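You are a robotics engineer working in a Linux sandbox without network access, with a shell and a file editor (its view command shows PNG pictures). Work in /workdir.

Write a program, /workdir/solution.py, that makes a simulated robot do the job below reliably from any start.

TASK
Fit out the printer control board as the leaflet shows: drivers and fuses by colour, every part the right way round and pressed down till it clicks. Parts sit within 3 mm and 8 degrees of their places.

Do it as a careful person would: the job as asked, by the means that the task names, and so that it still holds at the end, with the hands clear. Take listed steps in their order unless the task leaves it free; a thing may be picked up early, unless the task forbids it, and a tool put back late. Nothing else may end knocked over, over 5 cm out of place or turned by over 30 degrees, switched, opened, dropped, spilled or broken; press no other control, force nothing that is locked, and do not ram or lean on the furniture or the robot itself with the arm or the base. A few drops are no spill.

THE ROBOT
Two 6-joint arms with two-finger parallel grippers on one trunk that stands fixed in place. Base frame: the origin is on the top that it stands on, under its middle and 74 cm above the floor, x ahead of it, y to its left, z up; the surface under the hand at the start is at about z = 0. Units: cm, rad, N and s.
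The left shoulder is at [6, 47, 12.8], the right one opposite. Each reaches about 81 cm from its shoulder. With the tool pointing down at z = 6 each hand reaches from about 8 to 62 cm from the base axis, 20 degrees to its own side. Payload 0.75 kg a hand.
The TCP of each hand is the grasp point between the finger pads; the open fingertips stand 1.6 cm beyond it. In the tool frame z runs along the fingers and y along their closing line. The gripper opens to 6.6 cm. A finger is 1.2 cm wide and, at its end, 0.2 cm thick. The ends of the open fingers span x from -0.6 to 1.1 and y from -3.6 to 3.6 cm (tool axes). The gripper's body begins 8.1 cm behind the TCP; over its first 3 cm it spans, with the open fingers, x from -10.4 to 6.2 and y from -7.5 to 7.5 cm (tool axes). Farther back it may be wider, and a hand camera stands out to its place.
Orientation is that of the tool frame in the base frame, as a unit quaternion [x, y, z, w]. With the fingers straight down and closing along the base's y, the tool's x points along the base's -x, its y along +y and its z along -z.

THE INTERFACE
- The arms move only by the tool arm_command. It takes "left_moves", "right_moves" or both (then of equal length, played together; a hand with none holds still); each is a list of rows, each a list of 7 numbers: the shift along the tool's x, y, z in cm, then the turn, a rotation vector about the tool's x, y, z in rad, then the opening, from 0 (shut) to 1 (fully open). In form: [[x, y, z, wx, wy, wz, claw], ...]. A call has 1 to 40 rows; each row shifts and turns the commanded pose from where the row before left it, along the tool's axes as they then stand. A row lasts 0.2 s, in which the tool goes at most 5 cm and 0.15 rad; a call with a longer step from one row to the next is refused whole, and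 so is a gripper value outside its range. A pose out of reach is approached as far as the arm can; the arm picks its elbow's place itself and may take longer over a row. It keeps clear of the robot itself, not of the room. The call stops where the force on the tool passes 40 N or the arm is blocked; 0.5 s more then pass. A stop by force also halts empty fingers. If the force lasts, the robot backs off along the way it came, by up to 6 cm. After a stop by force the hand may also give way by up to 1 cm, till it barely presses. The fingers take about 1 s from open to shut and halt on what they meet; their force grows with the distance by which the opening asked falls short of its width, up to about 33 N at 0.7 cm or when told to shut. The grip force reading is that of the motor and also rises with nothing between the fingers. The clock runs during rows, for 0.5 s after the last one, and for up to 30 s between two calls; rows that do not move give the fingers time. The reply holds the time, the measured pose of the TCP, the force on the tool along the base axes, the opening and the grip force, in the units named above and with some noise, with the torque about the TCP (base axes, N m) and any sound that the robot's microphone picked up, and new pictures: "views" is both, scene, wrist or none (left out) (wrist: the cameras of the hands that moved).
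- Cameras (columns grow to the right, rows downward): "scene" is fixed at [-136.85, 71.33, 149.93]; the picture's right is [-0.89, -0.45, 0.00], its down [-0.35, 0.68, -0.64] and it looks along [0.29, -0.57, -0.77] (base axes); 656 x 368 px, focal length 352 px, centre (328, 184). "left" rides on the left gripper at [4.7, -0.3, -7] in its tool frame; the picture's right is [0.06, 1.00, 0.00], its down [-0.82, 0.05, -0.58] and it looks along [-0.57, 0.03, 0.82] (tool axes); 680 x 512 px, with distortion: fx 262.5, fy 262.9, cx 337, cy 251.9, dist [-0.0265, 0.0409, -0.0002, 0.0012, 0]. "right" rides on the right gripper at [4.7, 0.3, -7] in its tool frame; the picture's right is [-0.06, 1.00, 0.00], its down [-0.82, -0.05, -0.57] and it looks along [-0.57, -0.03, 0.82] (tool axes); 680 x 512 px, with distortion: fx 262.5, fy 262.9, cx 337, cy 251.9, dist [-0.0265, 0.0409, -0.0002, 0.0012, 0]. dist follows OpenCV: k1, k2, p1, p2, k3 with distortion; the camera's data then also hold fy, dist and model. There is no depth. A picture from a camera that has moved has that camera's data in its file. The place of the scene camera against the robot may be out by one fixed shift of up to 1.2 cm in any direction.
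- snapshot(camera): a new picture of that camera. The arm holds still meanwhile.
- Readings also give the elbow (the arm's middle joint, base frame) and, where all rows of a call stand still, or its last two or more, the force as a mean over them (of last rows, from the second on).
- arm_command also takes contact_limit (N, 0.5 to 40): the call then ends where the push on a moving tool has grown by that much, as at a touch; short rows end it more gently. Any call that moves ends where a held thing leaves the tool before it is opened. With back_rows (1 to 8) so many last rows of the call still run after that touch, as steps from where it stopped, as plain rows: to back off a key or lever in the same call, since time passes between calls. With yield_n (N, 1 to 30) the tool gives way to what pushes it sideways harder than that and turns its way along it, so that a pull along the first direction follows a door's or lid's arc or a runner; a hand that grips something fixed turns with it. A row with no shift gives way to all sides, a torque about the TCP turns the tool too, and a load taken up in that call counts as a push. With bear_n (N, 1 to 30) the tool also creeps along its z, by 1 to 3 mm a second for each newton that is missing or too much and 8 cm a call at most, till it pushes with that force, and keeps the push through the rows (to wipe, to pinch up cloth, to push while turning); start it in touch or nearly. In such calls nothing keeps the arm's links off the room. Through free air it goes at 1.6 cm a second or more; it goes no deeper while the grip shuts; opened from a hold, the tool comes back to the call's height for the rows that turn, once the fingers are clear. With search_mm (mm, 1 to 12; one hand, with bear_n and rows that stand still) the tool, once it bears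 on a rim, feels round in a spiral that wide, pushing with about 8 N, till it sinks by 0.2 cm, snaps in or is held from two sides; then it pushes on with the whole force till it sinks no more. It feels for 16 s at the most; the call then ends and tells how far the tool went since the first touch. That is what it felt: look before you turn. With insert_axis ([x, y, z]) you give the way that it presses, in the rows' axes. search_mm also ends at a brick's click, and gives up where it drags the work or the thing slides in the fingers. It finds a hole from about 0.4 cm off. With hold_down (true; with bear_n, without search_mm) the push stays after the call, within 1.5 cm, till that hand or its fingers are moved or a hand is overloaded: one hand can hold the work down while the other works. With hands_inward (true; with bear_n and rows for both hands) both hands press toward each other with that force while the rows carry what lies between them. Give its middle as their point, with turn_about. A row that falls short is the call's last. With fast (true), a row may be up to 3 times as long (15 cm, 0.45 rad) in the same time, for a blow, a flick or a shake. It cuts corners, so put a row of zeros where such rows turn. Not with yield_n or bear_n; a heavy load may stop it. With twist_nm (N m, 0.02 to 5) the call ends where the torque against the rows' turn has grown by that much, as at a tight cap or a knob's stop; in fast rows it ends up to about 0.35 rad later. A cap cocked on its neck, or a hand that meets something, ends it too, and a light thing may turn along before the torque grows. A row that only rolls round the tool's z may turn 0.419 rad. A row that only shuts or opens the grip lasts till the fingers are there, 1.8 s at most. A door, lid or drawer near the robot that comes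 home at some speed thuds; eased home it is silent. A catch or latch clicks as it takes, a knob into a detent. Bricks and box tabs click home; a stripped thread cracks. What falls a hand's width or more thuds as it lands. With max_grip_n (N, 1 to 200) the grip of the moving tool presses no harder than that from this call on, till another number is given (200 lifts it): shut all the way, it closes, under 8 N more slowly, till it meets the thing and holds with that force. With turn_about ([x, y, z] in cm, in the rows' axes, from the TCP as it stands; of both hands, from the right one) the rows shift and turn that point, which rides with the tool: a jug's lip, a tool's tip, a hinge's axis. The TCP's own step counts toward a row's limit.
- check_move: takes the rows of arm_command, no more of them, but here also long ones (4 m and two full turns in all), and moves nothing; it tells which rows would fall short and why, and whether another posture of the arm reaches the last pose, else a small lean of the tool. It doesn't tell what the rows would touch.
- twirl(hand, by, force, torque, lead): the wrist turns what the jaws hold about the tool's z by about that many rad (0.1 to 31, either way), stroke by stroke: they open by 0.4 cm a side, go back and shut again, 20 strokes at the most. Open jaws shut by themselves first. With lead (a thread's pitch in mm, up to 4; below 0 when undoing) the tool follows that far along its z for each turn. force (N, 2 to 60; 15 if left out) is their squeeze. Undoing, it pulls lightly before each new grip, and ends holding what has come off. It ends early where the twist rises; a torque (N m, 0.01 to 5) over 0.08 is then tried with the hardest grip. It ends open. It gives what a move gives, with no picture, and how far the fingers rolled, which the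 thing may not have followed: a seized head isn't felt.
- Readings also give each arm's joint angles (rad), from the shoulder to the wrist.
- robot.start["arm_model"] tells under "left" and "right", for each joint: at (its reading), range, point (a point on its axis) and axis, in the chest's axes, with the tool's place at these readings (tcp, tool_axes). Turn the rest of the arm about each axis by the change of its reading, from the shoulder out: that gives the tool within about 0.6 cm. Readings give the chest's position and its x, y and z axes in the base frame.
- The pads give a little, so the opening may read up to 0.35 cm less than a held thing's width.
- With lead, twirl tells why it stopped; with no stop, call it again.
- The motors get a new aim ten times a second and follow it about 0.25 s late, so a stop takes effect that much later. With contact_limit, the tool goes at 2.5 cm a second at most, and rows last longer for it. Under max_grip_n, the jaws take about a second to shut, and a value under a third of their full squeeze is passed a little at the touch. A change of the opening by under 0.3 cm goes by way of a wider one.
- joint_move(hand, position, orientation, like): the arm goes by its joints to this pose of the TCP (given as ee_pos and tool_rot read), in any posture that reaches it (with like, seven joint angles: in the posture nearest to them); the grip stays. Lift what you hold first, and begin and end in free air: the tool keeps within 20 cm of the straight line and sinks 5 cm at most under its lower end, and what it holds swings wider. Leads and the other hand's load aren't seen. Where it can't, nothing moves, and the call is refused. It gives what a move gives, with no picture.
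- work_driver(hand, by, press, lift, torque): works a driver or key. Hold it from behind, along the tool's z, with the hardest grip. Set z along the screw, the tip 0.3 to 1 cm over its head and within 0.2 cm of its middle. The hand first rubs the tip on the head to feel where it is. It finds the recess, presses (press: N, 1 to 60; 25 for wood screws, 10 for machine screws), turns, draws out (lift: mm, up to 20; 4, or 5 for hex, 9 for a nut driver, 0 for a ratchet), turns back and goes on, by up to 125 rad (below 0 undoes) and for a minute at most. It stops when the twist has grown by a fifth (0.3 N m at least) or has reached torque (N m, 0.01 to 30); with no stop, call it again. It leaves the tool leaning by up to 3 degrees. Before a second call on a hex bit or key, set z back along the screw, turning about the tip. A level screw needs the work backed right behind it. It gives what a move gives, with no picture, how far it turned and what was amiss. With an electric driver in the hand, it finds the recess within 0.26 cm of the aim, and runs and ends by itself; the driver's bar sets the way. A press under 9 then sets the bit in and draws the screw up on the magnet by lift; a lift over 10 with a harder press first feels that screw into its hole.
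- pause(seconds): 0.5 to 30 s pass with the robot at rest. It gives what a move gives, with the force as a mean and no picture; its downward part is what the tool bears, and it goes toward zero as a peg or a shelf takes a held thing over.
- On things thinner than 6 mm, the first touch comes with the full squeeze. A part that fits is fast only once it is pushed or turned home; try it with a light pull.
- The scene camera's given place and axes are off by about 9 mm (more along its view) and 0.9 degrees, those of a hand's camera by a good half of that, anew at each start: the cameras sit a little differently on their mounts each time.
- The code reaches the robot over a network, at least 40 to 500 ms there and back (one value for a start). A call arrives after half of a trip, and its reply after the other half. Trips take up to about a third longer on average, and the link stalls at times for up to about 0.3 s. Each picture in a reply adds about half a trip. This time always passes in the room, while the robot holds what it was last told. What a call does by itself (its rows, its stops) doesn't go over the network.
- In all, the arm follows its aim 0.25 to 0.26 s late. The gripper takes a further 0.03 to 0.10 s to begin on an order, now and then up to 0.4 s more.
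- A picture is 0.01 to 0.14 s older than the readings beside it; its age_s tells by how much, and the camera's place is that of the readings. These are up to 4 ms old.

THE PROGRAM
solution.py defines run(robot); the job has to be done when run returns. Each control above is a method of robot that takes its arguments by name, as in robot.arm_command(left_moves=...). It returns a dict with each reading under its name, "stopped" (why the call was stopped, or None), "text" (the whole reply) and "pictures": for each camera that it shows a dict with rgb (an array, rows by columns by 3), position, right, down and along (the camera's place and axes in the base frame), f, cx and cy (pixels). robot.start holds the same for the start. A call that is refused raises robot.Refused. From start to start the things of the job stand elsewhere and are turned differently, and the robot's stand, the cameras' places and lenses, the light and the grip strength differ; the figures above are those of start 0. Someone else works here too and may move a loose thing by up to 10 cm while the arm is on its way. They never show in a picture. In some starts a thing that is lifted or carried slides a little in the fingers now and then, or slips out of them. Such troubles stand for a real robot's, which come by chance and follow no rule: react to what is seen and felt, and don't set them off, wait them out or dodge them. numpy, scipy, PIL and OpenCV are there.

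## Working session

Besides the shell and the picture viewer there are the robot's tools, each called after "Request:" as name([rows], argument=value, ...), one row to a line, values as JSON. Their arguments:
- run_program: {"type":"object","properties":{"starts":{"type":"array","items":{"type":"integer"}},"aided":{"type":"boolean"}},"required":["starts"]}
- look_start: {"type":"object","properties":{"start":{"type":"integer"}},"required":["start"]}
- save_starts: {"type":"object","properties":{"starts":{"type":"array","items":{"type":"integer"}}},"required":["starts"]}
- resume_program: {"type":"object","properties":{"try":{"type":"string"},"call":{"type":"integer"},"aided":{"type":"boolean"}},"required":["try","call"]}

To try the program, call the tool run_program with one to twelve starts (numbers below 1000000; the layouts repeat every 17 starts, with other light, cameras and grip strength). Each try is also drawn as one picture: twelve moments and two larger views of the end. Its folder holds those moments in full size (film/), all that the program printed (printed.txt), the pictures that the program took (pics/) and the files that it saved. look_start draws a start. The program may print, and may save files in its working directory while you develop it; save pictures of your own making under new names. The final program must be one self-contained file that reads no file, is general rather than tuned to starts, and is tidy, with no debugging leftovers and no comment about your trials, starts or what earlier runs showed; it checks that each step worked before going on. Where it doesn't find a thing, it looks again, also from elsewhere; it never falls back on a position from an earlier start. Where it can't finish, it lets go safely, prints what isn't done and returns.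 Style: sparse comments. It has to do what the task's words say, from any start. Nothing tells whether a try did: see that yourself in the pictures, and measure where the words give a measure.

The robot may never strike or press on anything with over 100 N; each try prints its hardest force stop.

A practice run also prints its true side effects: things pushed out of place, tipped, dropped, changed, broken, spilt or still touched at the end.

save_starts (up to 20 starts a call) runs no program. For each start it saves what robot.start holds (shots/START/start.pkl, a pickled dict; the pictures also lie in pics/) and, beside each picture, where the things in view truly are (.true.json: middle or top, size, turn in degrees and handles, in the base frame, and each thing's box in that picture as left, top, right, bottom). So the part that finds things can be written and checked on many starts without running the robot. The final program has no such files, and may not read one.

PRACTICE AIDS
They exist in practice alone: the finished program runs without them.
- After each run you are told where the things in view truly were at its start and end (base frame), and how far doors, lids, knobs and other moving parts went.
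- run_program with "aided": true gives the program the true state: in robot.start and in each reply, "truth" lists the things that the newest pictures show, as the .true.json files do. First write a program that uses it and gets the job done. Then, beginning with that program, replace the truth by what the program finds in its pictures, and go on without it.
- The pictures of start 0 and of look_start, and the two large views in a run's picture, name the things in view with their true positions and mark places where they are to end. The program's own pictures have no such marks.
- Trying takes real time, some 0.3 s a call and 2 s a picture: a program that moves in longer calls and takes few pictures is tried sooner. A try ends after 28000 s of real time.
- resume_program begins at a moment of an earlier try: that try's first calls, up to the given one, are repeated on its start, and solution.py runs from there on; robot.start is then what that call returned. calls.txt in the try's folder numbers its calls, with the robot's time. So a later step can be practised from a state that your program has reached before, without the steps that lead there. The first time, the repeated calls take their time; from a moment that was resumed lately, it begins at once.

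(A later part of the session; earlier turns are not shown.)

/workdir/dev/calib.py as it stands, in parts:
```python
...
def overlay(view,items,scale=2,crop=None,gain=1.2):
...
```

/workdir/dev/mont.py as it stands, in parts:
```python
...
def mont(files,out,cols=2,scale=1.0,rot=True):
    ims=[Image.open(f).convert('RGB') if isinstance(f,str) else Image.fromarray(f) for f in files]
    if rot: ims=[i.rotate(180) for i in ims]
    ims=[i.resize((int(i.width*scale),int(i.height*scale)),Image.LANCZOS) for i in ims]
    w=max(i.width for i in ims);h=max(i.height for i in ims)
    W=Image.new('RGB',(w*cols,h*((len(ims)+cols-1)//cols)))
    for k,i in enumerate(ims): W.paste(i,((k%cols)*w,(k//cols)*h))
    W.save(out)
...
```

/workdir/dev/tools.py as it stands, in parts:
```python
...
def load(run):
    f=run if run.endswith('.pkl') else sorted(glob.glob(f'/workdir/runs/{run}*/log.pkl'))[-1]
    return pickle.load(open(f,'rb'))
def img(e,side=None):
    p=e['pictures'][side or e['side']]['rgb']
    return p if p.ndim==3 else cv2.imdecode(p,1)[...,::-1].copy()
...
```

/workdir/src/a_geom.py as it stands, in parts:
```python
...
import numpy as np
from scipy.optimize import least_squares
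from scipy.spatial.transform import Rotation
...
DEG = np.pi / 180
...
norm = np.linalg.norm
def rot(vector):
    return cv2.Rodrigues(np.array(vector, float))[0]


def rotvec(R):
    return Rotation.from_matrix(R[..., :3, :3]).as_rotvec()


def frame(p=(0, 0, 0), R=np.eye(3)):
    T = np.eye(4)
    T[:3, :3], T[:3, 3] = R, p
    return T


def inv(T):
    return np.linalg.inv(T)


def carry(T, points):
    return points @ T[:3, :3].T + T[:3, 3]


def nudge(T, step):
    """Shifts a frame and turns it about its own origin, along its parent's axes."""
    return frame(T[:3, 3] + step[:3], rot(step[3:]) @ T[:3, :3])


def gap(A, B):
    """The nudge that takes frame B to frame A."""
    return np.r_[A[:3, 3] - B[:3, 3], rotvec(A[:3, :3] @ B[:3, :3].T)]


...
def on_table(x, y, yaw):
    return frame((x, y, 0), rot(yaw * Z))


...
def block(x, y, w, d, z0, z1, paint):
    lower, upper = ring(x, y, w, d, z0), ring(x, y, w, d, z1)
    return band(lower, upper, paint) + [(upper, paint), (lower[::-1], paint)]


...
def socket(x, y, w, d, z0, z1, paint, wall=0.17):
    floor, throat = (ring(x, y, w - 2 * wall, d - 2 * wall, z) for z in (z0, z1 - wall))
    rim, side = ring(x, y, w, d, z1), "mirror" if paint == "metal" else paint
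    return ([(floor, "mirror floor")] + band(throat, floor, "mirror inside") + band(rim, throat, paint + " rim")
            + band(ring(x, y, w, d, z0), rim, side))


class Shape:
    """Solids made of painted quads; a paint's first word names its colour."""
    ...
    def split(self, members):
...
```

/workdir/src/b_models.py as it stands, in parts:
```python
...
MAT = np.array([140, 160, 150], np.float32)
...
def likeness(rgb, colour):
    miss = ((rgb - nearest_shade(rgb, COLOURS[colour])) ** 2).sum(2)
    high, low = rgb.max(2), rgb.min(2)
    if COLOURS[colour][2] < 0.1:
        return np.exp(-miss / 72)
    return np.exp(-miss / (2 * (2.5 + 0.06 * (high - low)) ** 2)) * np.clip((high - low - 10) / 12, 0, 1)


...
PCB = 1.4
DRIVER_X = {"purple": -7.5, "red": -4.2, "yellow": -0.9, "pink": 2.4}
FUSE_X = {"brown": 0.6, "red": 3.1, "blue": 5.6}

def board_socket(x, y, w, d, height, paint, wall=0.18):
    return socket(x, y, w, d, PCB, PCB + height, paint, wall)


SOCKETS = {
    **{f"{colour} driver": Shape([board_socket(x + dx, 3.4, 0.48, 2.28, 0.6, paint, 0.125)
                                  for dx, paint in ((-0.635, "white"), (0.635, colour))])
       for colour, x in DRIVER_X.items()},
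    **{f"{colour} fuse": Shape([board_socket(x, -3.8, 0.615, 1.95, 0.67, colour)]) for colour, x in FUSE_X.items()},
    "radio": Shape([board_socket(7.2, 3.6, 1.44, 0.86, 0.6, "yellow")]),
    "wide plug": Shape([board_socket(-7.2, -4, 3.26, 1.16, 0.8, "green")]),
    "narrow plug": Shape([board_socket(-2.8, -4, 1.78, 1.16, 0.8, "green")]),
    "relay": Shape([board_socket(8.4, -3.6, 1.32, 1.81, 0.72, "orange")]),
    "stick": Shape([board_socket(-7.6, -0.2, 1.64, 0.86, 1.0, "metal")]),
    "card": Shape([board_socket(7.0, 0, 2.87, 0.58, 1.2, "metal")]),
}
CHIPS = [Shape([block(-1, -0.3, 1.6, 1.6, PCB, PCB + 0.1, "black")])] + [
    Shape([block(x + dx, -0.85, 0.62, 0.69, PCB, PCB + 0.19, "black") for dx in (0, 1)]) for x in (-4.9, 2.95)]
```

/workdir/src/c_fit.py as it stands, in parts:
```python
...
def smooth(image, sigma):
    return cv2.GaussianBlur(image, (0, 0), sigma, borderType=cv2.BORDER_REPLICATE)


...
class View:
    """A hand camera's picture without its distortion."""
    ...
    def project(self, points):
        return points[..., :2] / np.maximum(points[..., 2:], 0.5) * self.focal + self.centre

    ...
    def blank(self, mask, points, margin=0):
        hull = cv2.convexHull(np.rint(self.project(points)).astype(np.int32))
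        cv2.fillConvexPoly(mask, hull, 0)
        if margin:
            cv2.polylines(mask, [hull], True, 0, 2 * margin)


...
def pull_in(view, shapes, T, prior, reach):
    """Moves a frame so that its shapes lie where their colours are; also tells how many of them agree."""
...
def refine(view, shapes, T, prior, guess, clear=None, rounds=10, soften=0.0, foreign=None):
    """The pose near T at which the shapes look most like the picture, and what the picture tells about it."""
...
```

View /workdir/tmp/m.png

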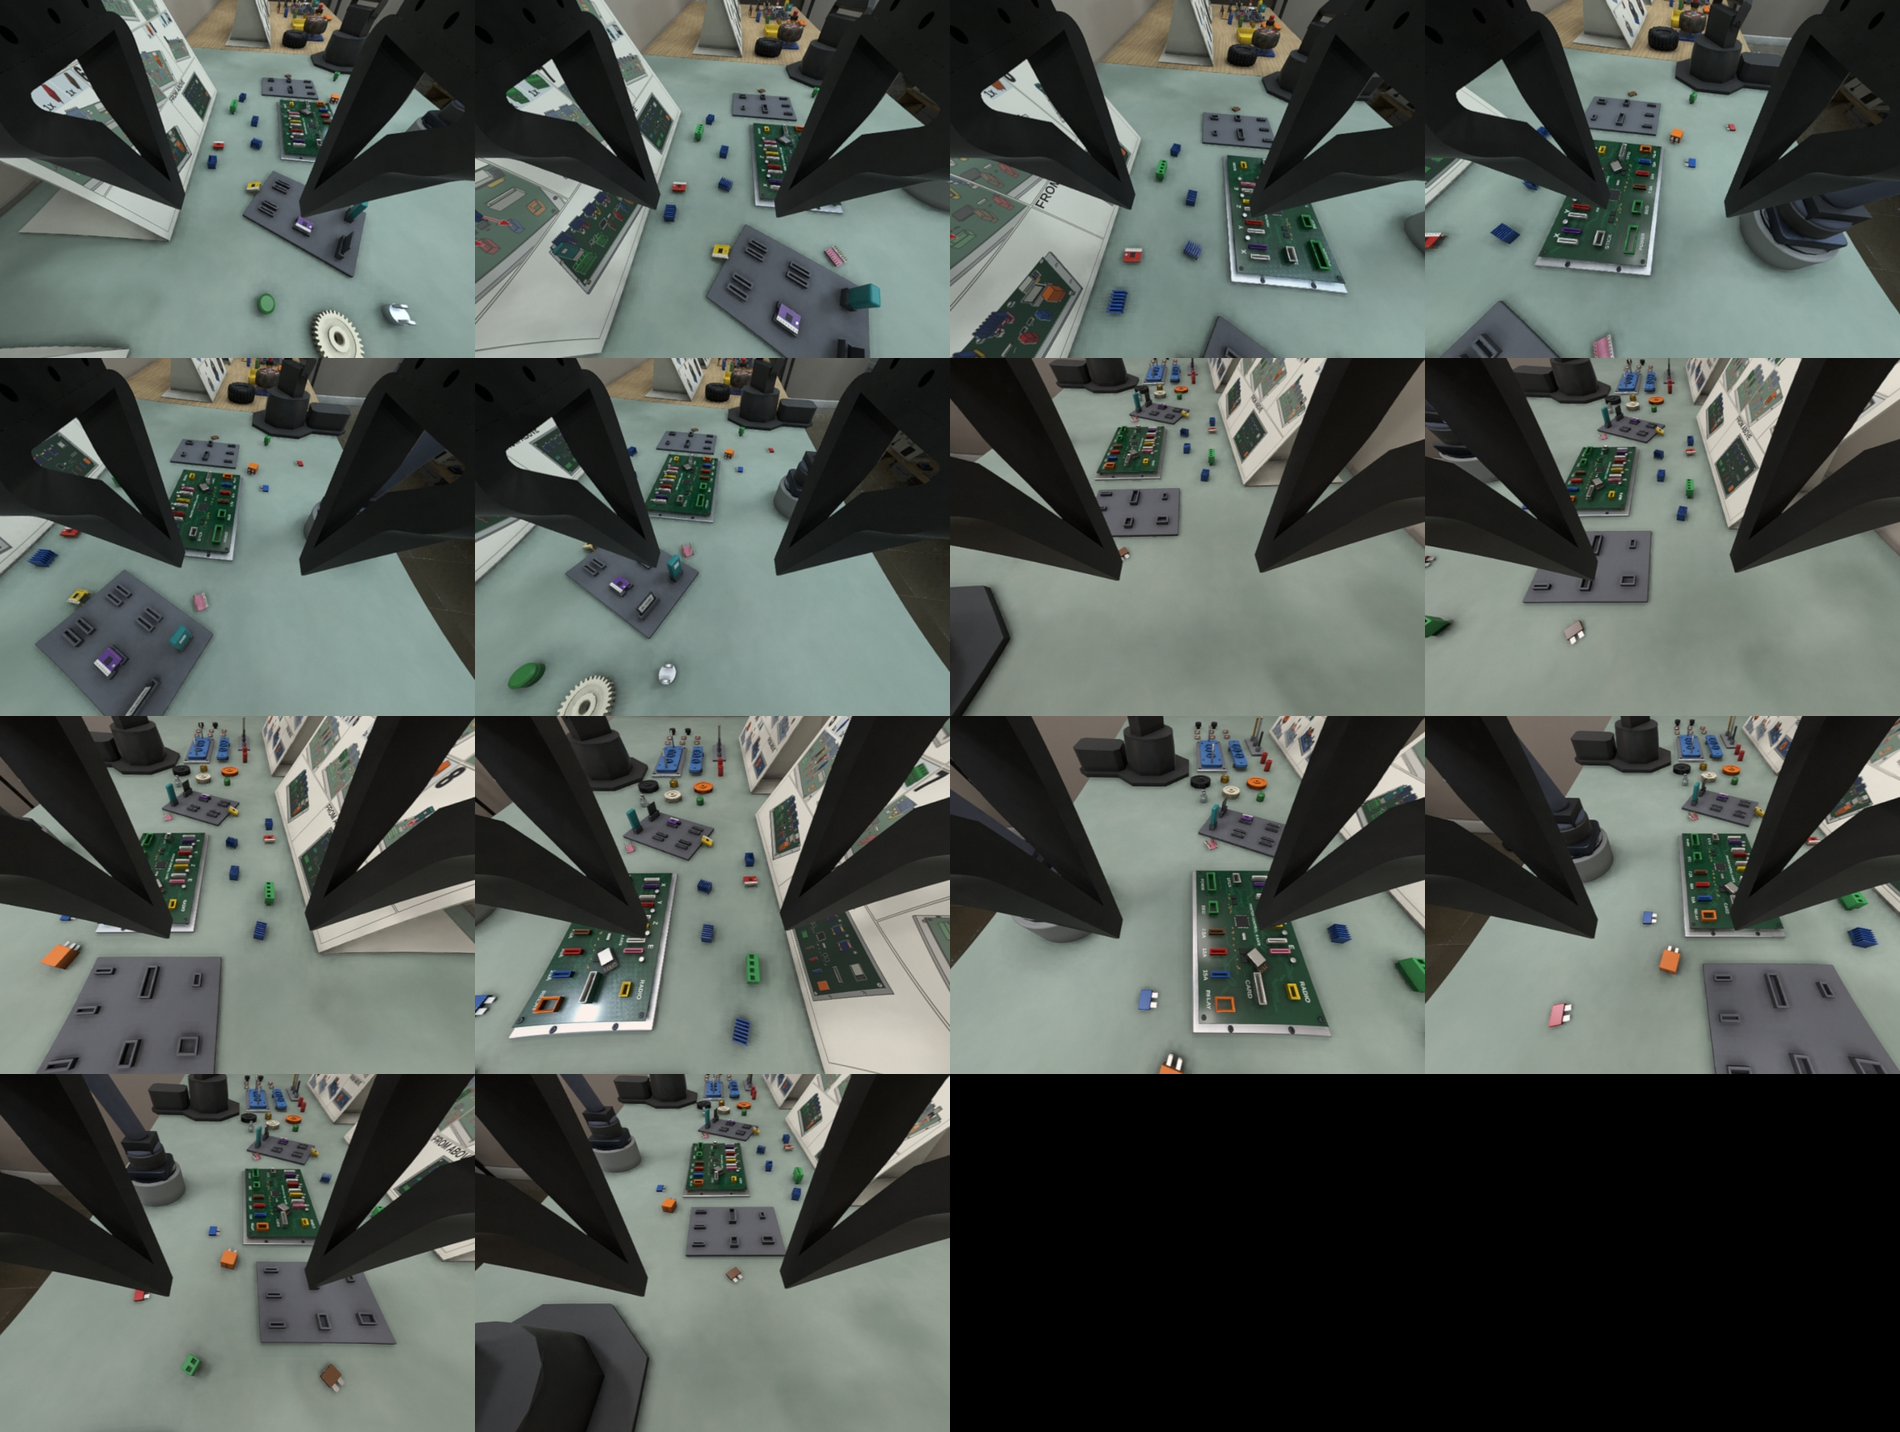

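```bash
cd /workdir; python - <<'E'
s=open('src/b_models.py').read()
i=s.index('def board_socket')
s=s[:i]+'''def board_socket(x, y, w, d, height, paint, wall=0.18):
    return socket(x, y, w, d, PCB, PCB + height, paint, wall)


SOCKETS = {
    **{f"{colour} driver": Shape([board_socket(x + dx, 3.4, 0.478, 2.255, 0.6, paint, 0.13)
                                  for dx, paint in ((-0.635, "white"), (0.635, colour))])
       for colour, x in DRIVER_X.items()},
    **{f"{colour} fuse": Shape([board_socket(x, -3.8, 0.61, 1.945, 0.66, colour, 0.165)])
       for colour, x in FUSE_X.items()},
    "radio": Shape([board_socket(7.2, 3.6, 1.41, 0.86, 0.6, "yellow")]),
    "wide plug": Shape([board_socket(-7.2, -4, 3.29, 1.18, 0.81, "green")]),
    "narrow plug": Shape([board_socket(-2.8, -4, 1.77, 1.17, 0.81, "green")]),
    "relay": Shape([board_socket(8.4, -3.6, 1.3, 1.8, 0.72, "orange", 0.19)]),
    "stick": Shape([board_socket(-7.6, -0.2, 1.66, 0.87, 1.02, "metal", 0.16)]),
    "card": Shape([board_socket(7.0, 0, 2.88, 0.62, 1.2, "metal", 0.16)]),
}
CHIPS = [Shape([block(-1, -0.3, 1.6, 1.6, PCB, PCB + 0.09, "black")])] + [
    Shape([block(x + dx, -0.85, 0.63, 0.69, PCB, PCB + 0.19, "black") for dx in (0, 1)]) for x in (-4.88, 2.93)]
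'''
open('src/b_models.py','w').write(s)
E
cat > src/d_arm.py <<'E'
from c_fit import *

# ---------------------------------------------------------------- the arms
# A hand's frame has the tool's axes and lies between the fingertips.

UPPER_ARM, CRANK, FOREARM, WRIST = np.hypot(5.955, 30), np.arctan2(5.955, 30), 30.0, 19.98
LIMITS = np.array([(-2.9, 2.9), (-1.7, 1.17), (0.5, 3.0), (-2.0, 2.0), (0.3, 2.13), (-2.98, 2.98)])
TIPS = frame((0.37, 0, 1.58))
DOWN = np.diag([-1.0, 1, -1])
OPEN = 6.6
# How far the readings may be out: six joint offsets, the camera's shift and turn, the sag of two joints.
SPREAD = np.r_[np.array([1.2, 0.8, 0.8, 2.6, 1.6, 2.4]) * DEG, 0.33, 0.33, 0.5, [0.007] * 5]
# A finger's sections: distance from the tip, least and most x, least and most y from the pad.
FINGER = np.array([(0, -0.485, 0.485, 0, 0.18), (2.5, -1.385, 0.985, 0.25, 1.265), (5.5, -2.6, 2.5, 0.45, 2.8),
                   (8, -3.6, 2.9, 0.6, 3.6)])


def facing(yaw, lean=0.0):
    """A hand that points down, its camera looking toward yaw; leaning raises the camera's side."""
    return rot(yaw * Z) @ rot(lean * Y) @ DOWN


def finger(width, side, backs):
    sections = np.array([np.interp(backs, FINGER[:, 0], column) for column in FINGER.T]).T
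    return np.array([[(x, side * (width / 2 + y), -back) for x in (x0, x1) for y in (y0, y1)]
                     for back, x0, x1, y0, y1 in sections])


def slopes_of(function, x):
    here = function(x)
    return np.array([(function(x + 1e-5 * step) - here) / 1e-5 for step in np.eye(len(x))]).T


def eased(count):
    return (1 - np.cos(np.linspace(0, np.pi, int(count) + 1)[1:])) / 2


class Arm:
    def __init__(self, robot, side):
        self.robot, self.side = robot, side
        self.sign = sign = 1 if side == "left" else -1
        self.mirror, self.shoulder = np.array([-sign, 1, 1, -sign, 1, -sign]), np.array([6, 47 * sign, 12.8])
        self.errors, self.guess, self.certainty = np.zeros(14), np.zeros(14), np.diag(SPREAD ** -2)
        self.gain, self.blur = np.ones(3, np.float32), 1.0
        self.aim, self.way, self.bias = None, np.zeros(6), np.zeros(6)
        self.opening, self.load = OPEN, np.zeros((0, 3))
        self.read(robot.start)
        picture = robot.start["pictures"][side]
        axes = Rotation.from_matrix(np.array([picture[key] for key in ("right", "down", "along")]).T)
        self.mount = inv(self.hand()) @ frame(picture["position"], axes.as_matrix())

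    def tool(self, joints):
        q1, q2, q3, q4, q5, q6 = joints * self.mirror
        base = rot(q1 * Z)
        forearm = base @ rot((q2 + q3) * Y)
        R = forearm @ rot(q4 * Z) @ rot(q5 * Y) @ rot(q6 * Z)
        elbow = self.shoulder + UPPER_ARM * base @ (np.sin(q2 + CRANK), 0, np.cos(q2 + CRANK))
        return frame(elbow + FOREARM * forearm[:, 2] + WRIST * R[:, 2], R)

    @staticmethod
    def offsets(joints, errors):
        upper, fore = np.sin(joints[1] + CRANK), np.sin(joints[1] + joints[2])
        return errors[:6] + (0, errors[12] * (0.6 * upper + 0.4 * fore), errors[13] * fore, 0, 0, 0)

    def hand(self, joints=None, errors=None):
        joints, errors = self.joints if joints is None else joints, self.errors if errors is None else errors
        return self.tool(joints + self.offsets(joints, errors)) @ TIPS

    def lens(self, errors=None):
        errors = self.errors if errors is None else errors
        return self.mount @ frame(errors[6:9], rot(errors[9:12]))

    def camera(self, joints, errors=None):
        return self.hand(joints, errors) @ self.lens(errors)

    def reach(self, hand, spare=0.0):
        """The joint readings that put the hand there, or None."""
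        tool = hand @ inv(TIPS)
        wrist = tool[:3, 3] - WRIST * tool[:3, 2] - self.shoulder
        cosine = (wrist @ wrist - UPPER_ARM ** 2 - FOREARM ** 2) / (2 * UPPER_ARM * FOREARM)
        bend, q1 = np.arccos(np.clip(cosine, -1, 1)), np.arctan2(wrist[1], wrist[0])
        upper = np.arctan2(norm(wrist[:2]), wrist[2]) - np.arctan2(np.sin(bend), UPPER_ARM / FOREARM + np.cos(bend))
        R = (rot(q1 * Z) @ rot((upper + bend) * Y)).T @ tool[:3, :3]
        joints = self.mirror * (q1, upper - CRANK, bend + CRANK, np.arctan2(R[1, 2], R[0, 2]),
                                np.arccos(np.clip(R[2, 2], -1, 1)), np.arctan2(R[2, 1], -R[2, 0]))
        joints = joints - self.offsets(joints, self.errors)
        return joints if (LIMITS[:, 0] + spare < joints).all() and (joints < LIMITS[:, 1] - spare).all() else None

    def jacobian(self):
        here = self.hand()
        return slopes_of(lambda joints: gap(self.hand(joints), here), self.joints)

    def read(self, reply):
        self.reply, self.width = reply, reply[self.side + "_width"]
        self.force = np.array(reply[self.side + "_force"])
        joints = np.delete(reply[self.side + "_joint angles"], 2)
        tool = frame(reply[self.side + "_ee_pos"], Rotation.from_quat(reply[self.side + "_tool_rot"]).as_matrix())
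        J = slopes_of(lambda q: gap(self.tool(q), tool), joints)
        noise = np.diag([100.0, 100, 100, 1, 1, 1])
        self.joints = joints + J.T @ np.linalg.solve(J @ J.T + noise, gap(tool, self.tool(joints)))

    @staticmethod
    def friction(joints):
        """The middle and half width of the band by which each joint may stay behind its aim."""
        out = np.sin(joints[1] + CRANK)
        return np.array([[0.3, -11.5 - 15.8 * out, -6, 1.5, -1, -0.4], [2.6, 9 + 7.8 * out, 5.3, 2.7, 3.3, 2]]) / 1000

    def jump(self, joints):
        """Goes by the joints; unlike rows, this leaves no doubt about the motors' aim."""
        self.aim, self.bias = joints + self.friction(joints)[0], np.zeros(6)
        tool = self.tool(self.aim)
        self.read(self.robot.joint_move(hand=self.side, position=tool[:3, 3].tolist(),
                                        orientation=Rotation.from_matrix(tool[:3, :3]).as_quat().tolist(),
                                        like=np.insert(self.aim, 2, 0).tolist()))
        self.learn(np.zeros(6, bool))

    def learn(self, sliding):
        middle, half = self.friction(self.joints)
        lag = self.aim - self.joints - middle
        self.way = np.where(sliding, self.way, np.clip((lag - self.bias) / half, -1, 1))
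        self.bias = lag - self.way * half

    def follow(self, path, opening=None, rest=0, free=True, **options):
        """Takes the joints through a list of readings; tells why the arm stopped early, if it did."""
        self.opening = self.opening if opening is None else opening
        start = last = self.joints
        rows = []
        for joints in path:
            middle, half = self.friction(joints)
            self.way = np.where(abs(joints - last) > 2e-4, np.sign(joints - last), self.way)
            aim = joints + middle + self.bias + self.way * half
            step = inv(self.tool(self.aim)) @ self.tool(aim)
            rows.append([*step[:3, 3], *rotvec(step)])
            self.aim, last = aim, np.where(abs(joints - last) > 2e-4, joints, last)
        rows = [[*map(float, row), float(self.opening / OPEN)] for row in rows + [[0] * 6] * rest]
        views = options.pop("views", "none")
        while rows:
            now, rows = rows[:40], rows[40:]
            self.read(self.robot.arm_command(**{self.side + "_moves": now}, views="none" if rows else views, **options))
            if self.reply["stopped"]:
                self.aim, self.way, self.bias = self.joints + self.friction(self.joints)[0], np.zeros(6), np.zeros(6)
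                return self.reply["stopped"]
        if free:
            self.learn((self.joints - start) * self.way > 1e-3)
        return None

    def line(self, goal, start=None, stride=1.5):
        """The joint readings along a straight way of the hand, as far as it is in reach."""
        start = self.hand() if start is None else start
        way = gap(goal, start)
        count = 1 + 1.6 * max(norm(way[:3]) / stride, norm(way[3:]) / 0.12)
        path = [self.reach(nudge(start, way * part), -0.02) for part in eased(count)]
        return list(itertools.takewhile(lambda joints: joints is not None, path))

    def sweep(self, start, goal):
        """The joint readings along an even turn of all joints."""
        tools = [self.tool(joints) for joints in np.linspace(start, goal, 7)]
        ways = np.array([gap(a, b) for a, b in zip(tools, tools[1:])])
        count = 1 + 9.6 * max(norm(ways[:, :3], axis=1).max() / 3.5, norm(ways[:, 3:], axis=1).max() / 0.12)
        return [start + (goal - start) * part for part in eased(count)]

    def view(self):
        view = View(self.reply["pictures"][self.side])
        view.arm, view.joints, view.opening = self, self.joints, self.width
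        return self.develop(view)

    def develop(self, view):
        view.rgb *= self.gain
        view.blur, view.clear = self.blur, view.inside.copy()
        for side, (backs, margin) in itertools.product((-1, 1), (((0, 2.5), 2), ((2.5, 5.5, 8), 5))):
            view.blank(view.clear, carry(inv(self.lens()), finger(view.opening, side, backs).reshape(-1, 3)), margin)
        return view

    def learn_camera(self, views):
        """Takes the colour cast from the mat, and the blur and the camera's place from the open fingers."""
        pixels = np.vstack([smooth(view.rgb, 2)[:240:4, ::4].reshape(-1, 3) for view in views]) + 1
        red, blue = np.log(pixels[:, ::2] / pixels[:, 1:2]).T
        mat = pixels[(-0.3 < red) & (red < -0.05) & (-0.2 < blue) & (blue < 0.1) & (red + blue < -0.1)]
        self.gain = MAT / np.median(mat[mat[:, 1] > 0.7 * np.percentile(mat[:, 1], 80)], 0)
        green = np.sort([view.rgb[..., 1] for view in views], 0)[-2] * self.gain[1]
        calm, square = cv2.medianBlur(green, 5), np.ones((9, 9))
        light = np.maximum(smooth(cv2.dilate(calm, square), 1), 90)
        dark = np.minimum(smooth(cv2.erode(calm, square), 1), 45)
        shade = (green - dark) / (light - dark)
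        fine = cv2.resize(shade, None, fx=3, fy=3, interpolation=cv2.INTER_CUBIC)
        labels = cv2.connectedComponents((fine < 0.5).astype(np.uint8))[1]
        fingers = (np.isin(labels, labels[len(labels) * 2 // 3]) & (labels > 0)).astype(np.uint8)
        inner, outer = (cv2.distanceTransform(mask, cv2.DIST_L2, 0) for mask in (fingers, 1 - fingers))
        distance = smooth(np.where(fingers, 0.5 - inner, outer - 0.5).astype(np.float32) / 3, 3)
        outline = []
        for tip, root in (finger(OPEN, side, (0, 2.5)) for side in (-1, 1)):
            for a, b, count in ((tip[3], root[3], 14), (tip[2], tip[0], 10), (tip[0], root[0], 14)):
                outline += list(np.linspace(a, b, count)[1:-1])

        def drawn(errors):
            return views[0].project(carry(inv(self.lens(errors)), np.array(outline))).T[::-1]

        def misses(errors):
            return map_coordinates(distance, 3 * drawn(errors) + 1, float, 1, "nearest") / 0.5

        for turn in range(16):
            prior = np.diag(SPREAD ** -2 * np.r_[[1] * 9, [1e4 if turn < 8 else 1] * 3, 1, 1])
            miss, J = misses(self.errors), slopes_of(misses, self.errors)
            weighted = J.T / np.sqrt(1 + miss ** 2)
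            self.certainty = weighted @ J + prior
            self.errors = self.errors - np.linalg.solve(self.certainty, weighted @ miss + prior @ self.errors)
        self.guess = self.errors
        steepness = np.median(map_coordinates(3 * np.hypot(*np.gradient(fine)), 3 * drawn(self.errors) + 1, order=1))
        self.blur = float(np.clip(0.4 / steepness, 0.6, 2))
        for view in views:
            self.develop(view)
E
sed -i 's/^from scipy.optimize import least_squares/from scipy.ndimage import map_coordinates\nfrom scipy.optimize import least_squares/' src/a_geom.py
cat > dev/replay.py <<'E'
from calib import *
from d_arm import *
class Fake:
    def __init__(s,start): s.start=start
def dec(e): return dict(e,pictures={k:dict(p,rgb=img(e,k)) for k,p in e['pictures'].items()})
def arm_views(L,side,tags=('survey',)):
    es=[dec(e) for e in L if e['side']==side and e['tag'] in tags]
    a=Arm(Fake(es[0]),side); vs=[]
    for e in es: a.read(e); v=a.view(); v.e=e; vs.append(v)
    a.learn_camera(vs); return a,vs
E
cat > tmp/a.py <<'E'
from replay import *
import time
ims=[];M=pickle.load(open('/workdir/data/mounts.pkl','rb'))
for f in sorted(glob.glob('/workdir/data/00[56]*.pkl')):
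    L=load(f); n=f.split('start')[1][:-4]
    for side in('left','right'):
        t=time.time(); a,vs=arm_views(L,side)
        print(n,side,a.gain.round(2),round(a.blur,2),a.errors[6:12].round(3),gap(inv(a.lens()),M[n,side]@TIPS)[:3],round(time.time()-t,1))
        if n in('3','15'): ims.append(overlay(vs[2],[],1))
mont(ims,'tmp/m.png',2,1)
E
./py tmp/a.py
```

```text
0 left [1.15 1.1  1.03] 0.68 [-0.032 -0.29   0.384  0.003 -0.002  0.001] [ 0.002  0.018 -0.021] 0.4
0 right [1.1  1.13 1.12] 0.77 [ 0.118  0.043 -0.226  0.003 -0.004  0.002] [ 0.001  0.018 -0.023] 0.3
1 left [0.87 0.84 0.78] 0.88 [-0.262  0.221 -0.184  0.004  0.002  0.007] [ 0.     0.017 -0.023] 0.3
1 right [0.92 0.9  0.86] 0.74 [ 0.078  0.578 -0.608  0.002 -0.004 -0.007] [ 0.001  0.017 -0.022] 0.3
2 left [0.8  0.75 0.7 ] 0.68 [-0.362 -0.424 -0.408  0.008  0.003  0.001] [-0.001  0.017 -0.023] 0.3
2 right [0.89 0.88 0.82] 1.13 [-0.552  0.25   0.843  0.001 -0.005 -0.002] [ 0.001  0.019 -0.024] 0.3
3 left [1.01 1.05 1.09] 1.12 [ 0.116 -0.367 -0.618  0.     0.004 -0.004] [-0.002  0.02  -0.022] 0.3
3 right [0.99 1.03 1.07] 0.68 [ 0.767  0.261 -0.122 -0.009 -0.002  0.003] [ 0.     0.022 -0.019] 0.3
4 left [1.   0.96 0.87] 0.8 [ 0.118  0.216 -0.565  0.    -0.001  0.003] [ 0.001  0.019 -0.023] 0.3
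4 right [0.83 0.83 0.77] 0.6 [-0.175  0.23  -0.432  0.003 -0.003  0.006] [ 0.     0.017 -0.023] 0.3
5 left [0.79 0.8  0.78] 0.83 [ 0.276  0.121 -0.761  0.005  0.009 -0.009] [-0.003  0.017 -0.024] 0.3
5 right [0.82 0.83 0.83] 0.87 [ 0.068 -0.115 -0.853 -0.001 -0.008  0.005] [ 0.004  0.019 -0.019] 0.3
10 left [0.96 1.02 1.02] 0.79 [ 0.344 -0.407  0.901  0.006  0.004 -0.005] [-0.     0.02  -0.026] 0.3
10 right [1.05 1.1  1.11] 0.6 [-0.028 -0.07   0.603  0.001 -0.007  0.004] [ 0.002  0.019 -0.023] 0.4
11 left [1.06 1.02 1.03] 0.63 [-0.507  0.311  0.413  0.003 -0.001 -0.002] [ 0.001  0.018 -0.025] 0.3
11 right [1.09 1.08 1.07] 0.63 [ 0.221 -0.249  0.338  0.004 -0.001 -0.001] [-0.001  0.019 -0.024] 0.4
12 left [1.06 1.05 1.03] 0.8 [ 0.034  0.127 -0.89   0.008  0.007 -0.006] [-0.002  0.016 -0.025] 0.3
12 right [1.01 1.08 1.09] 0.81 [-0.024 -0.137  0.694 -0.005 -0.    -0.002] [-0.001  0.022 -0.023] 0.3
13 left [1.08 1.14 1.13] 0.91 [ 0.09  -0.005  0.507  0.005  0.007 -0.004] [-0.002  0.018 -0.025] 0.3
13 right [1.1  1.14 1.16] 0.76 [ 0.082  0.007 -0.597  0.001 -0.002  0.005] [-0.     0.019 -0.023] 0.3
14 left [0.87 0.84 0.82] 0.95 [ 0.412  0.608  0.357 -0.002  0.005  0.002] [-0.001  0.019 -0.024] 0.3
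14 right [0.93 0.94 0.9 ] 0.67 [ 0.321  0.161 -0.089  0.001 -0.002  0.009] [-0.001  0.019 -0.023] 0.3
15 left [1.07 1.1  1.07] 0.92 [-0.141  0.11  -0.065 -0.007  0.002 -0.01 ] [-0.     0.022 -0.022] 0.3
15 right [2.74 2.69 2.55] 0.6 [-0.407 -0.003  0.448  0.    -0.004 -0.001] [ 0.     0.02  -0.023] 0.3
16 left [1.08 1.1  1.14] 0.6 [ 0.459 -0.051 -0.13  -0.001  0.004 -0.001] [-0.001  0.02  -0.023] 0.3
16 right [1.05 1.1  1.16] 0.74 [-0.456 -0.285  0.564  0.002 -0.01   0.002] [ 0.003  0.019 -0.025] 0.3
17 left [1.   1.01 1.  ] 0.89 [ 0.111  0.621  0.579 -0.     0.006 -0.011] [-0.     0.019 -0.025] 0.3
17 right [1.09 1.08 1.07] 0.78 [ 0.199 -0.44   0.057  0.003 -0.006 -0.001] [ 0.002  0.019 -0.023] 0.3
6 left [1.05 1.06 1.02] 0.74 [-0.297 -0.078 -0.838 -0.003  0.    -0.   ] [ 0.     0.021 -0.021] 0.3
6 right [1.1  1.13 1.1 ] 0.88 [-0.374  0.38   0.686 -0.003 -0.006  0.009] [ 0.001  0.02  -0.023] 0.3
7 left [1.18 1.19 1.17] 0.88 [-0.214 -0.261 -0.667  0.009 -0.006  0.005] [ 0.004  0.017 -0.027] 0.3
7 right [1.05 1.08 1.06] 0.83 [-0.379 -0.566  0.708  0.012 -0.007 -0.002] [ 0.002  0.017 -0.026] 0.3
8 left [1.   1.01 0.96] 0.6 [-0.457 -0.203  0.025  0.003  0.     0.011] [ 0.003  0.022 -0.037] 0.3
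8 right [1.05 1.06 1.03] 0.64 [ 0.082  0.225  0.1   -0.003  0.     0.008] [-0.004  0.03  -0.064] 0.3
9 left [1.21 1.13 1.06] 0.84 [ 0.258 -0.61   0.302  0.004  0.002 -0.004] [ 0.     0.019 -0.025] 0.3
9 right [1.07 1.1  1.1 ] 0.81 [-0.322 -0.004  0.741  0.003 -0.01   0.006] [ 0.003  0.018 -0.025] 0.3
```

View /workdir/tmp/m.png

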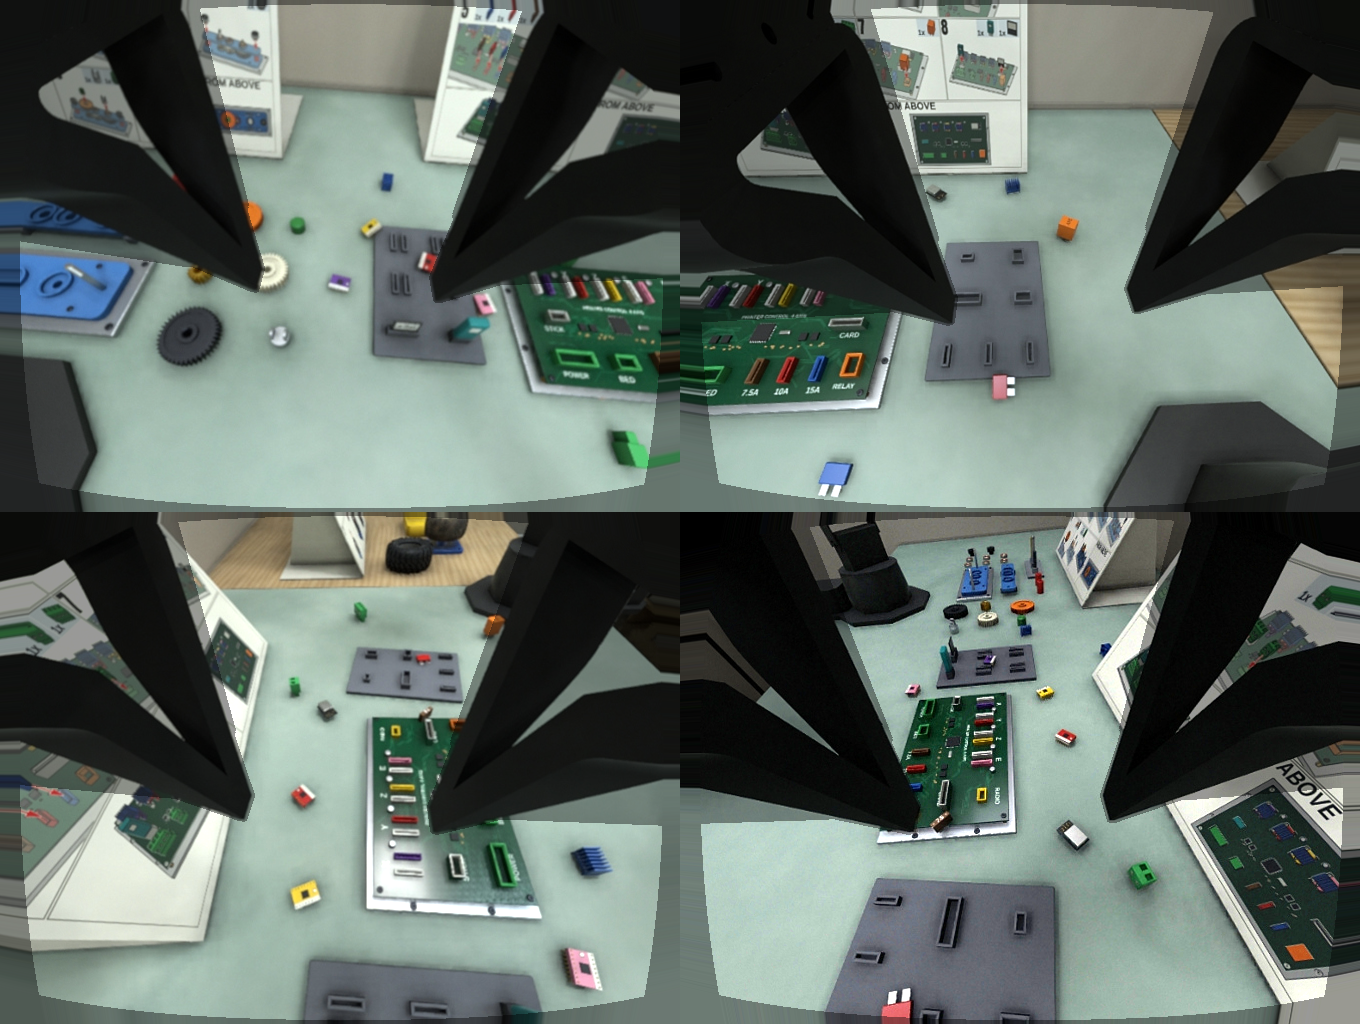

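```bash
cd /workdir; python - <<'E'
s=open('src/d_arm.py').read()
s=s.replace("(5.5, -2.6, 2.5, 0.45, 2.8),\n                   (8, -3.6, 2.9, 0.6, 3.6)])","(5, -2.35, 1.7, 0.5, 2.4),\n                   (8, -3.6, 3.6, 0.8, 3.6)])")
s=s.replace("(((0, 2.5), 2), ((2.5, 5.5, 8), 5))","(((0, 2.5), 2), ((2.5, 5), 4), ((5, 8), 6))")
open('src/d_arm.py','w').write(s)
E
cat > src/e_board.py <<'E'
from d_arm import *

# ---------------------------------------------------------------- the board, which also calibrates the arms


class Board:
    def __init__(self, arms):
        self.arms, self.place, self.sightings = arms, None, []
        self.shapes = dict(SOCKETS)

    @property
    def pose(self):
        return on_table(*self.place)

    @staticmethod
    def seek(view, middle, span, steps):
        """The place on a grid at which the coloured sockets show best, and how well."""
        small = cv2.resize(view.rgb, None, fx=0.5, fy=0.5, interpolation=cv2.INTER_AREA)
        camera = view.arm.camera(view.joints)
        x, y, yaw = (g.ravel() for g in np.meshgrid(*np.linspace(middle - span, middle + span, steps).T))
        score, maps = 0, {}
        for shape in SOCKETS.values():
            colour, (px, py, _) = shape.colours[-1], shape.boxes[-1].mean(0)
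            if colour != "mirror":
                if colour not in maps:
                    spots = likeness(small, colour) * view.clear[::2, ::2]
                    maps[colour] = np.pad(np.sqrt(smooth(spots, 52 / (camera[2, 3] - 2))), 1)
                points = np.c_[x + px * np.cos(yaw) - py * np.sin(yaw), y + px * np.sin(yaw) + py * np.cos(yaw), 0 * x + 1.8]
                pixels = np.rint(view.project(carry(inv(camera), points)) / 2 + 0.75).astype(int)
                u, v = np.clip(pixels, 0, np.add(small.shape[1::-1], 1)).T
                score = score + maps[colour][v, u]
        best = score.argmax()
        return score[best], np.array([x[best], y[best], yaw[best]])

    def sight(self, view, place, reaches, slack):
        """Fits the board in one picture, starting from a place, and keeps the result if it is sound."""
        T = guess = inv(view.arm.camera(view.joints)) @ on_table(*place)
        prior = np.diag((slack * np.array([1, 1, 1, 0.06, 0.06, 0.06])) ** -2)
        shapes = [*self.shapes.values(), *CHIPS]
        for reach in reaches:
            T, agreeing = pull_in(view, shapes, T, prior, reach)
        if agreeing < 6:
            return None
        T, H = refine(view, shapes, T, prior, guess, rounds=12)
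        doubt = inv(H + 0.01 * prior) + np.diag([0.05] * 3 + [0.002] * 3) ** 2
        self.sightings.append((view.arm, view.joints, T, inv(np.linalg.cholesky(doubt))))
        return T

    def calibrate(self, rounds=3):
        """Finds the board's place and both arms' errors from all sightings; tells how many of them fit."""
        count = len(SPREAD)
        for _ in range(rounds):
            misses, J = np.zeros((len(self.sightings), 6)), np.zeros((len(self.sightings), 6, 3 + 2 * count))
            for k, (arm, joints, T, root) in enumerate(self.sightings):
                def miss(x):
                    return root @ gap(T, inv(arm.camera(joints, x[3:])) @ on_table(*x[:3]))

                own = np.r_[0:3, 3 + count * self.arms.index(arm) + np.arange(count)]
                misses[k], J[k][:, own] = miss(np.r_[self.place, arm.errors]), slopes_of(miss, np.r_[self.place, arm.errors])
            prior = block_diag(1e-3 * np.eye(3), *(arm.certainty for arm in self.arms))
            pull = prior @ np.concatenate([np.zeros(3), *(arm.errors - arm.guess for arm in self.arms)])
            weight = np.ones(len(J))
            for _ in range(12):
                weighted = J * weight[:, None, None]
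                step = -np.linalg.solve(np.einsum("kij,kil->jl", weighted, J) + prior,
                                        np.einsum("kij,ki->j", weighted, misses) + pull)
                weight = 1 / (1 + ((misses + J @ step) ** 2).sum(1) / 25)
            self.place = self.place + step[:3]
            for arm, change in zip(self.arms, step[3:].reshape(2, -1)):
                arm.errors = arm.errors + change
        self.weight = weight
        return min(sum(w > 0.35 for w, sighting in zip(weight, self.sightings) if sighting[0] is arm) for arm in self.arms)

    def locate(self, views):
        found = [self.seek(view, np.array([28, -5, -90 * DEG]), np.array([13, 14, 40 * DEG]), 48) for view in views]
        self.place = np.median([place for _, place in sorted(found, key=lambda f: -f[0])[:3]], 0)

    def measure(self, views):
        self.sightings = []
        for view in views:
            score, place = self.seek(view, self.place, np.array([4.5, 4.5, 11 * DEG]), 34)
            if score > 2:
                self.sight(view, place, (30, 15, 6), 1.0)
        self.calibrate()
        self.sightings = []
        for view in views:
            self.sight(view, self.place, (10, 5), 0.3)
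        return self.calibrate()
E
sed -i 's/^from scipy.ndimage import map_coordinates/from scipy.linalg import block_diag\nfrom scipy.ndimage import map_coordinates/' src/a_geom.py
cat > dev/build.py <<'E'
import sys,glob,re
mods=sorted(glob.glob('/workdir/src/[a-z]_*.py'))
names=[m.split('/')[-1][:-3] for m in mods]
out=[]
for f in mods+sys.argv[1:]:
    s=open(f).read()
    s=re.sub(r'^from (%s|hooks) import \*\n+'%'|'.join(names),'',s,flags=re.M)
    if len(sys.argv)==1: s=re.sub(r'^.*# DEV\n','',s,flags=re.M)
    out.append(s.rstrip('\n'))
open('/workdir/solution.py','w').write('\n\n\n'.join(out)+'\n')
compile(open('/workdir/solution.py').read(),'s','exec')
E
cat > tmp/a.py <<'E'
from replay import *
from e_board import *
import time
for f in sorted(glob.glob('/workdir/data/006*.pkl'))[int(sys.argv[1])::2]:
    L=load(f); n=f.split('start')[1][:-4]
    A=[arm_views(L,s,('survey','board')) for s in('left','right')]
    b=Board([a for a,_ in A]); vs=[v for _,V in A for v in V if abs(v.e['cp'][1])<21]
    t=time.time(); b.locate([v for v in vs if v.e['tag']=='survey']); p0=b.place; t1=time.time(); k=b.measure(vs)
    print(n,p0,b.place*[1,1,57.3],k,b.weight.round(1),round(t1-t,1),round(time.time()-t1,1))
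E
./py tmp/a.py 0 & ./py tmp/a.py 1; wait
```

```text
10 [22.745 -3.511 -1.675] [ 23.521  -3.916 -90.237] 8 [0.8 0.4 0.8 0.9 0.7 0.7 0.9 0.7 0.6 0.8 1.  0.5 1.  0.9 0.9 0.9 0.8] 1.3 8.0
12 [24.404 -3.511 -1.615] [ 24.186  -3.886 -90.536] 6 [0.5 0.6 0.2 0.4 0.3 0.7 0.8 0.5 0.9 0.7 0.8 0.3 0.3 0.6 0.5 0.7 0.5 0.5] 1.3 11.2
14 [21.085 -4.106 -1.586] [ 23.575  -3.526 -89.582] 6 [0.8 0.8 0.6 0.6 0.5 0.7 0.9 0.7 0.4 0.7 0.3 0.8 0.8 0.7 0.7 0.1] 1.8 10.7
16 [22.191 -4.702 -1.526] [ 23.169  -3.247 -90.032] 8 [0.8 1.  0.9 0.8 0.9 0.9 0.7 0.9 0.7 0.6 0.9 0.6 0.8 0.9 0.8 1.  0.9 0.7] 1.6 11.6
6 [29.383 -8.872 -1.526] [ 28.885  -8.298 -89.787] 8 [0.7 0.9 0.9 0.7 0.9 1.  0.9 1.  1.  0.7 0.9 0.7 0.8 1.  0.9 0.9] 1.7 10.3
8 [24.404 -1.723 -1.615] [ 24.792  -3.835 -89.999] 7 [0.7 0.5 0.6 0.4 0.9 0.9 0.7 0.5 0.8 0.8 0.5 0.6 0.6 0.6 0.9 0.6 0.8] 1.6 10.4
11 [23.298 -3.511 -1.615] [ 24.425  -3.245 -89.08 ] 4 [0.2 0.3 0.5 0.8 0.4 0.5 0.3 0.7 0.3 0.3 0.2 0.4 0.6 0.6 0.9 0.3] 1.4 8.2
13 [22.191 -4.106 -1.526] [ 24.264  -3.104 -89.234] 6 [0.7 0.8 0.7 0.8 0.9 0.9 0.6 0.9 0.6 0.8 0.9 0.4 0.9 0.9 0.9] 1.3 9.5
15 [27.723 -3.511 -1.526] [ 28.526  -3.44  -90.427] 8 [0.6 0.7 0.9 0.6 1.  0.9 0.9 0.9 0.4 0.8 0.8 0.9 1.  0.9 0.8 0.8 0.8] 1.7 11.4
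17 [27.723 -8.872 -1.526] [ 29.167  -8.407 -89.833] 8 [0.6 0.8 0.5 0.8 0.9 0.7 0.9 0.9 0.6 0.6 1.  0.8 0.9 0.9 0.9 0.9 0.8 1. ] 1.6 11.3
7 [24.404 -3.511 -1.615] [ 23.714  -3.732 -89.888] 8 [0.9 0.9 0.7 0.8 0.9 0.8 0.8 0.8 0.7 0.8 0.7 0.6 0.9 0.9 0.7 0.6 0.5 0.8] 1.8 11.1
9 [23.298 -5.298 -1.586] [ 23.815  -3.359 -89.267] 7 [0.9 0.9 0.8 0.9 0.7 0.9 0.9 0.7 0.6 0.8 0.6 0.9 1.  0.7 0.9 0.7 0.7] 1.6 11.0
```

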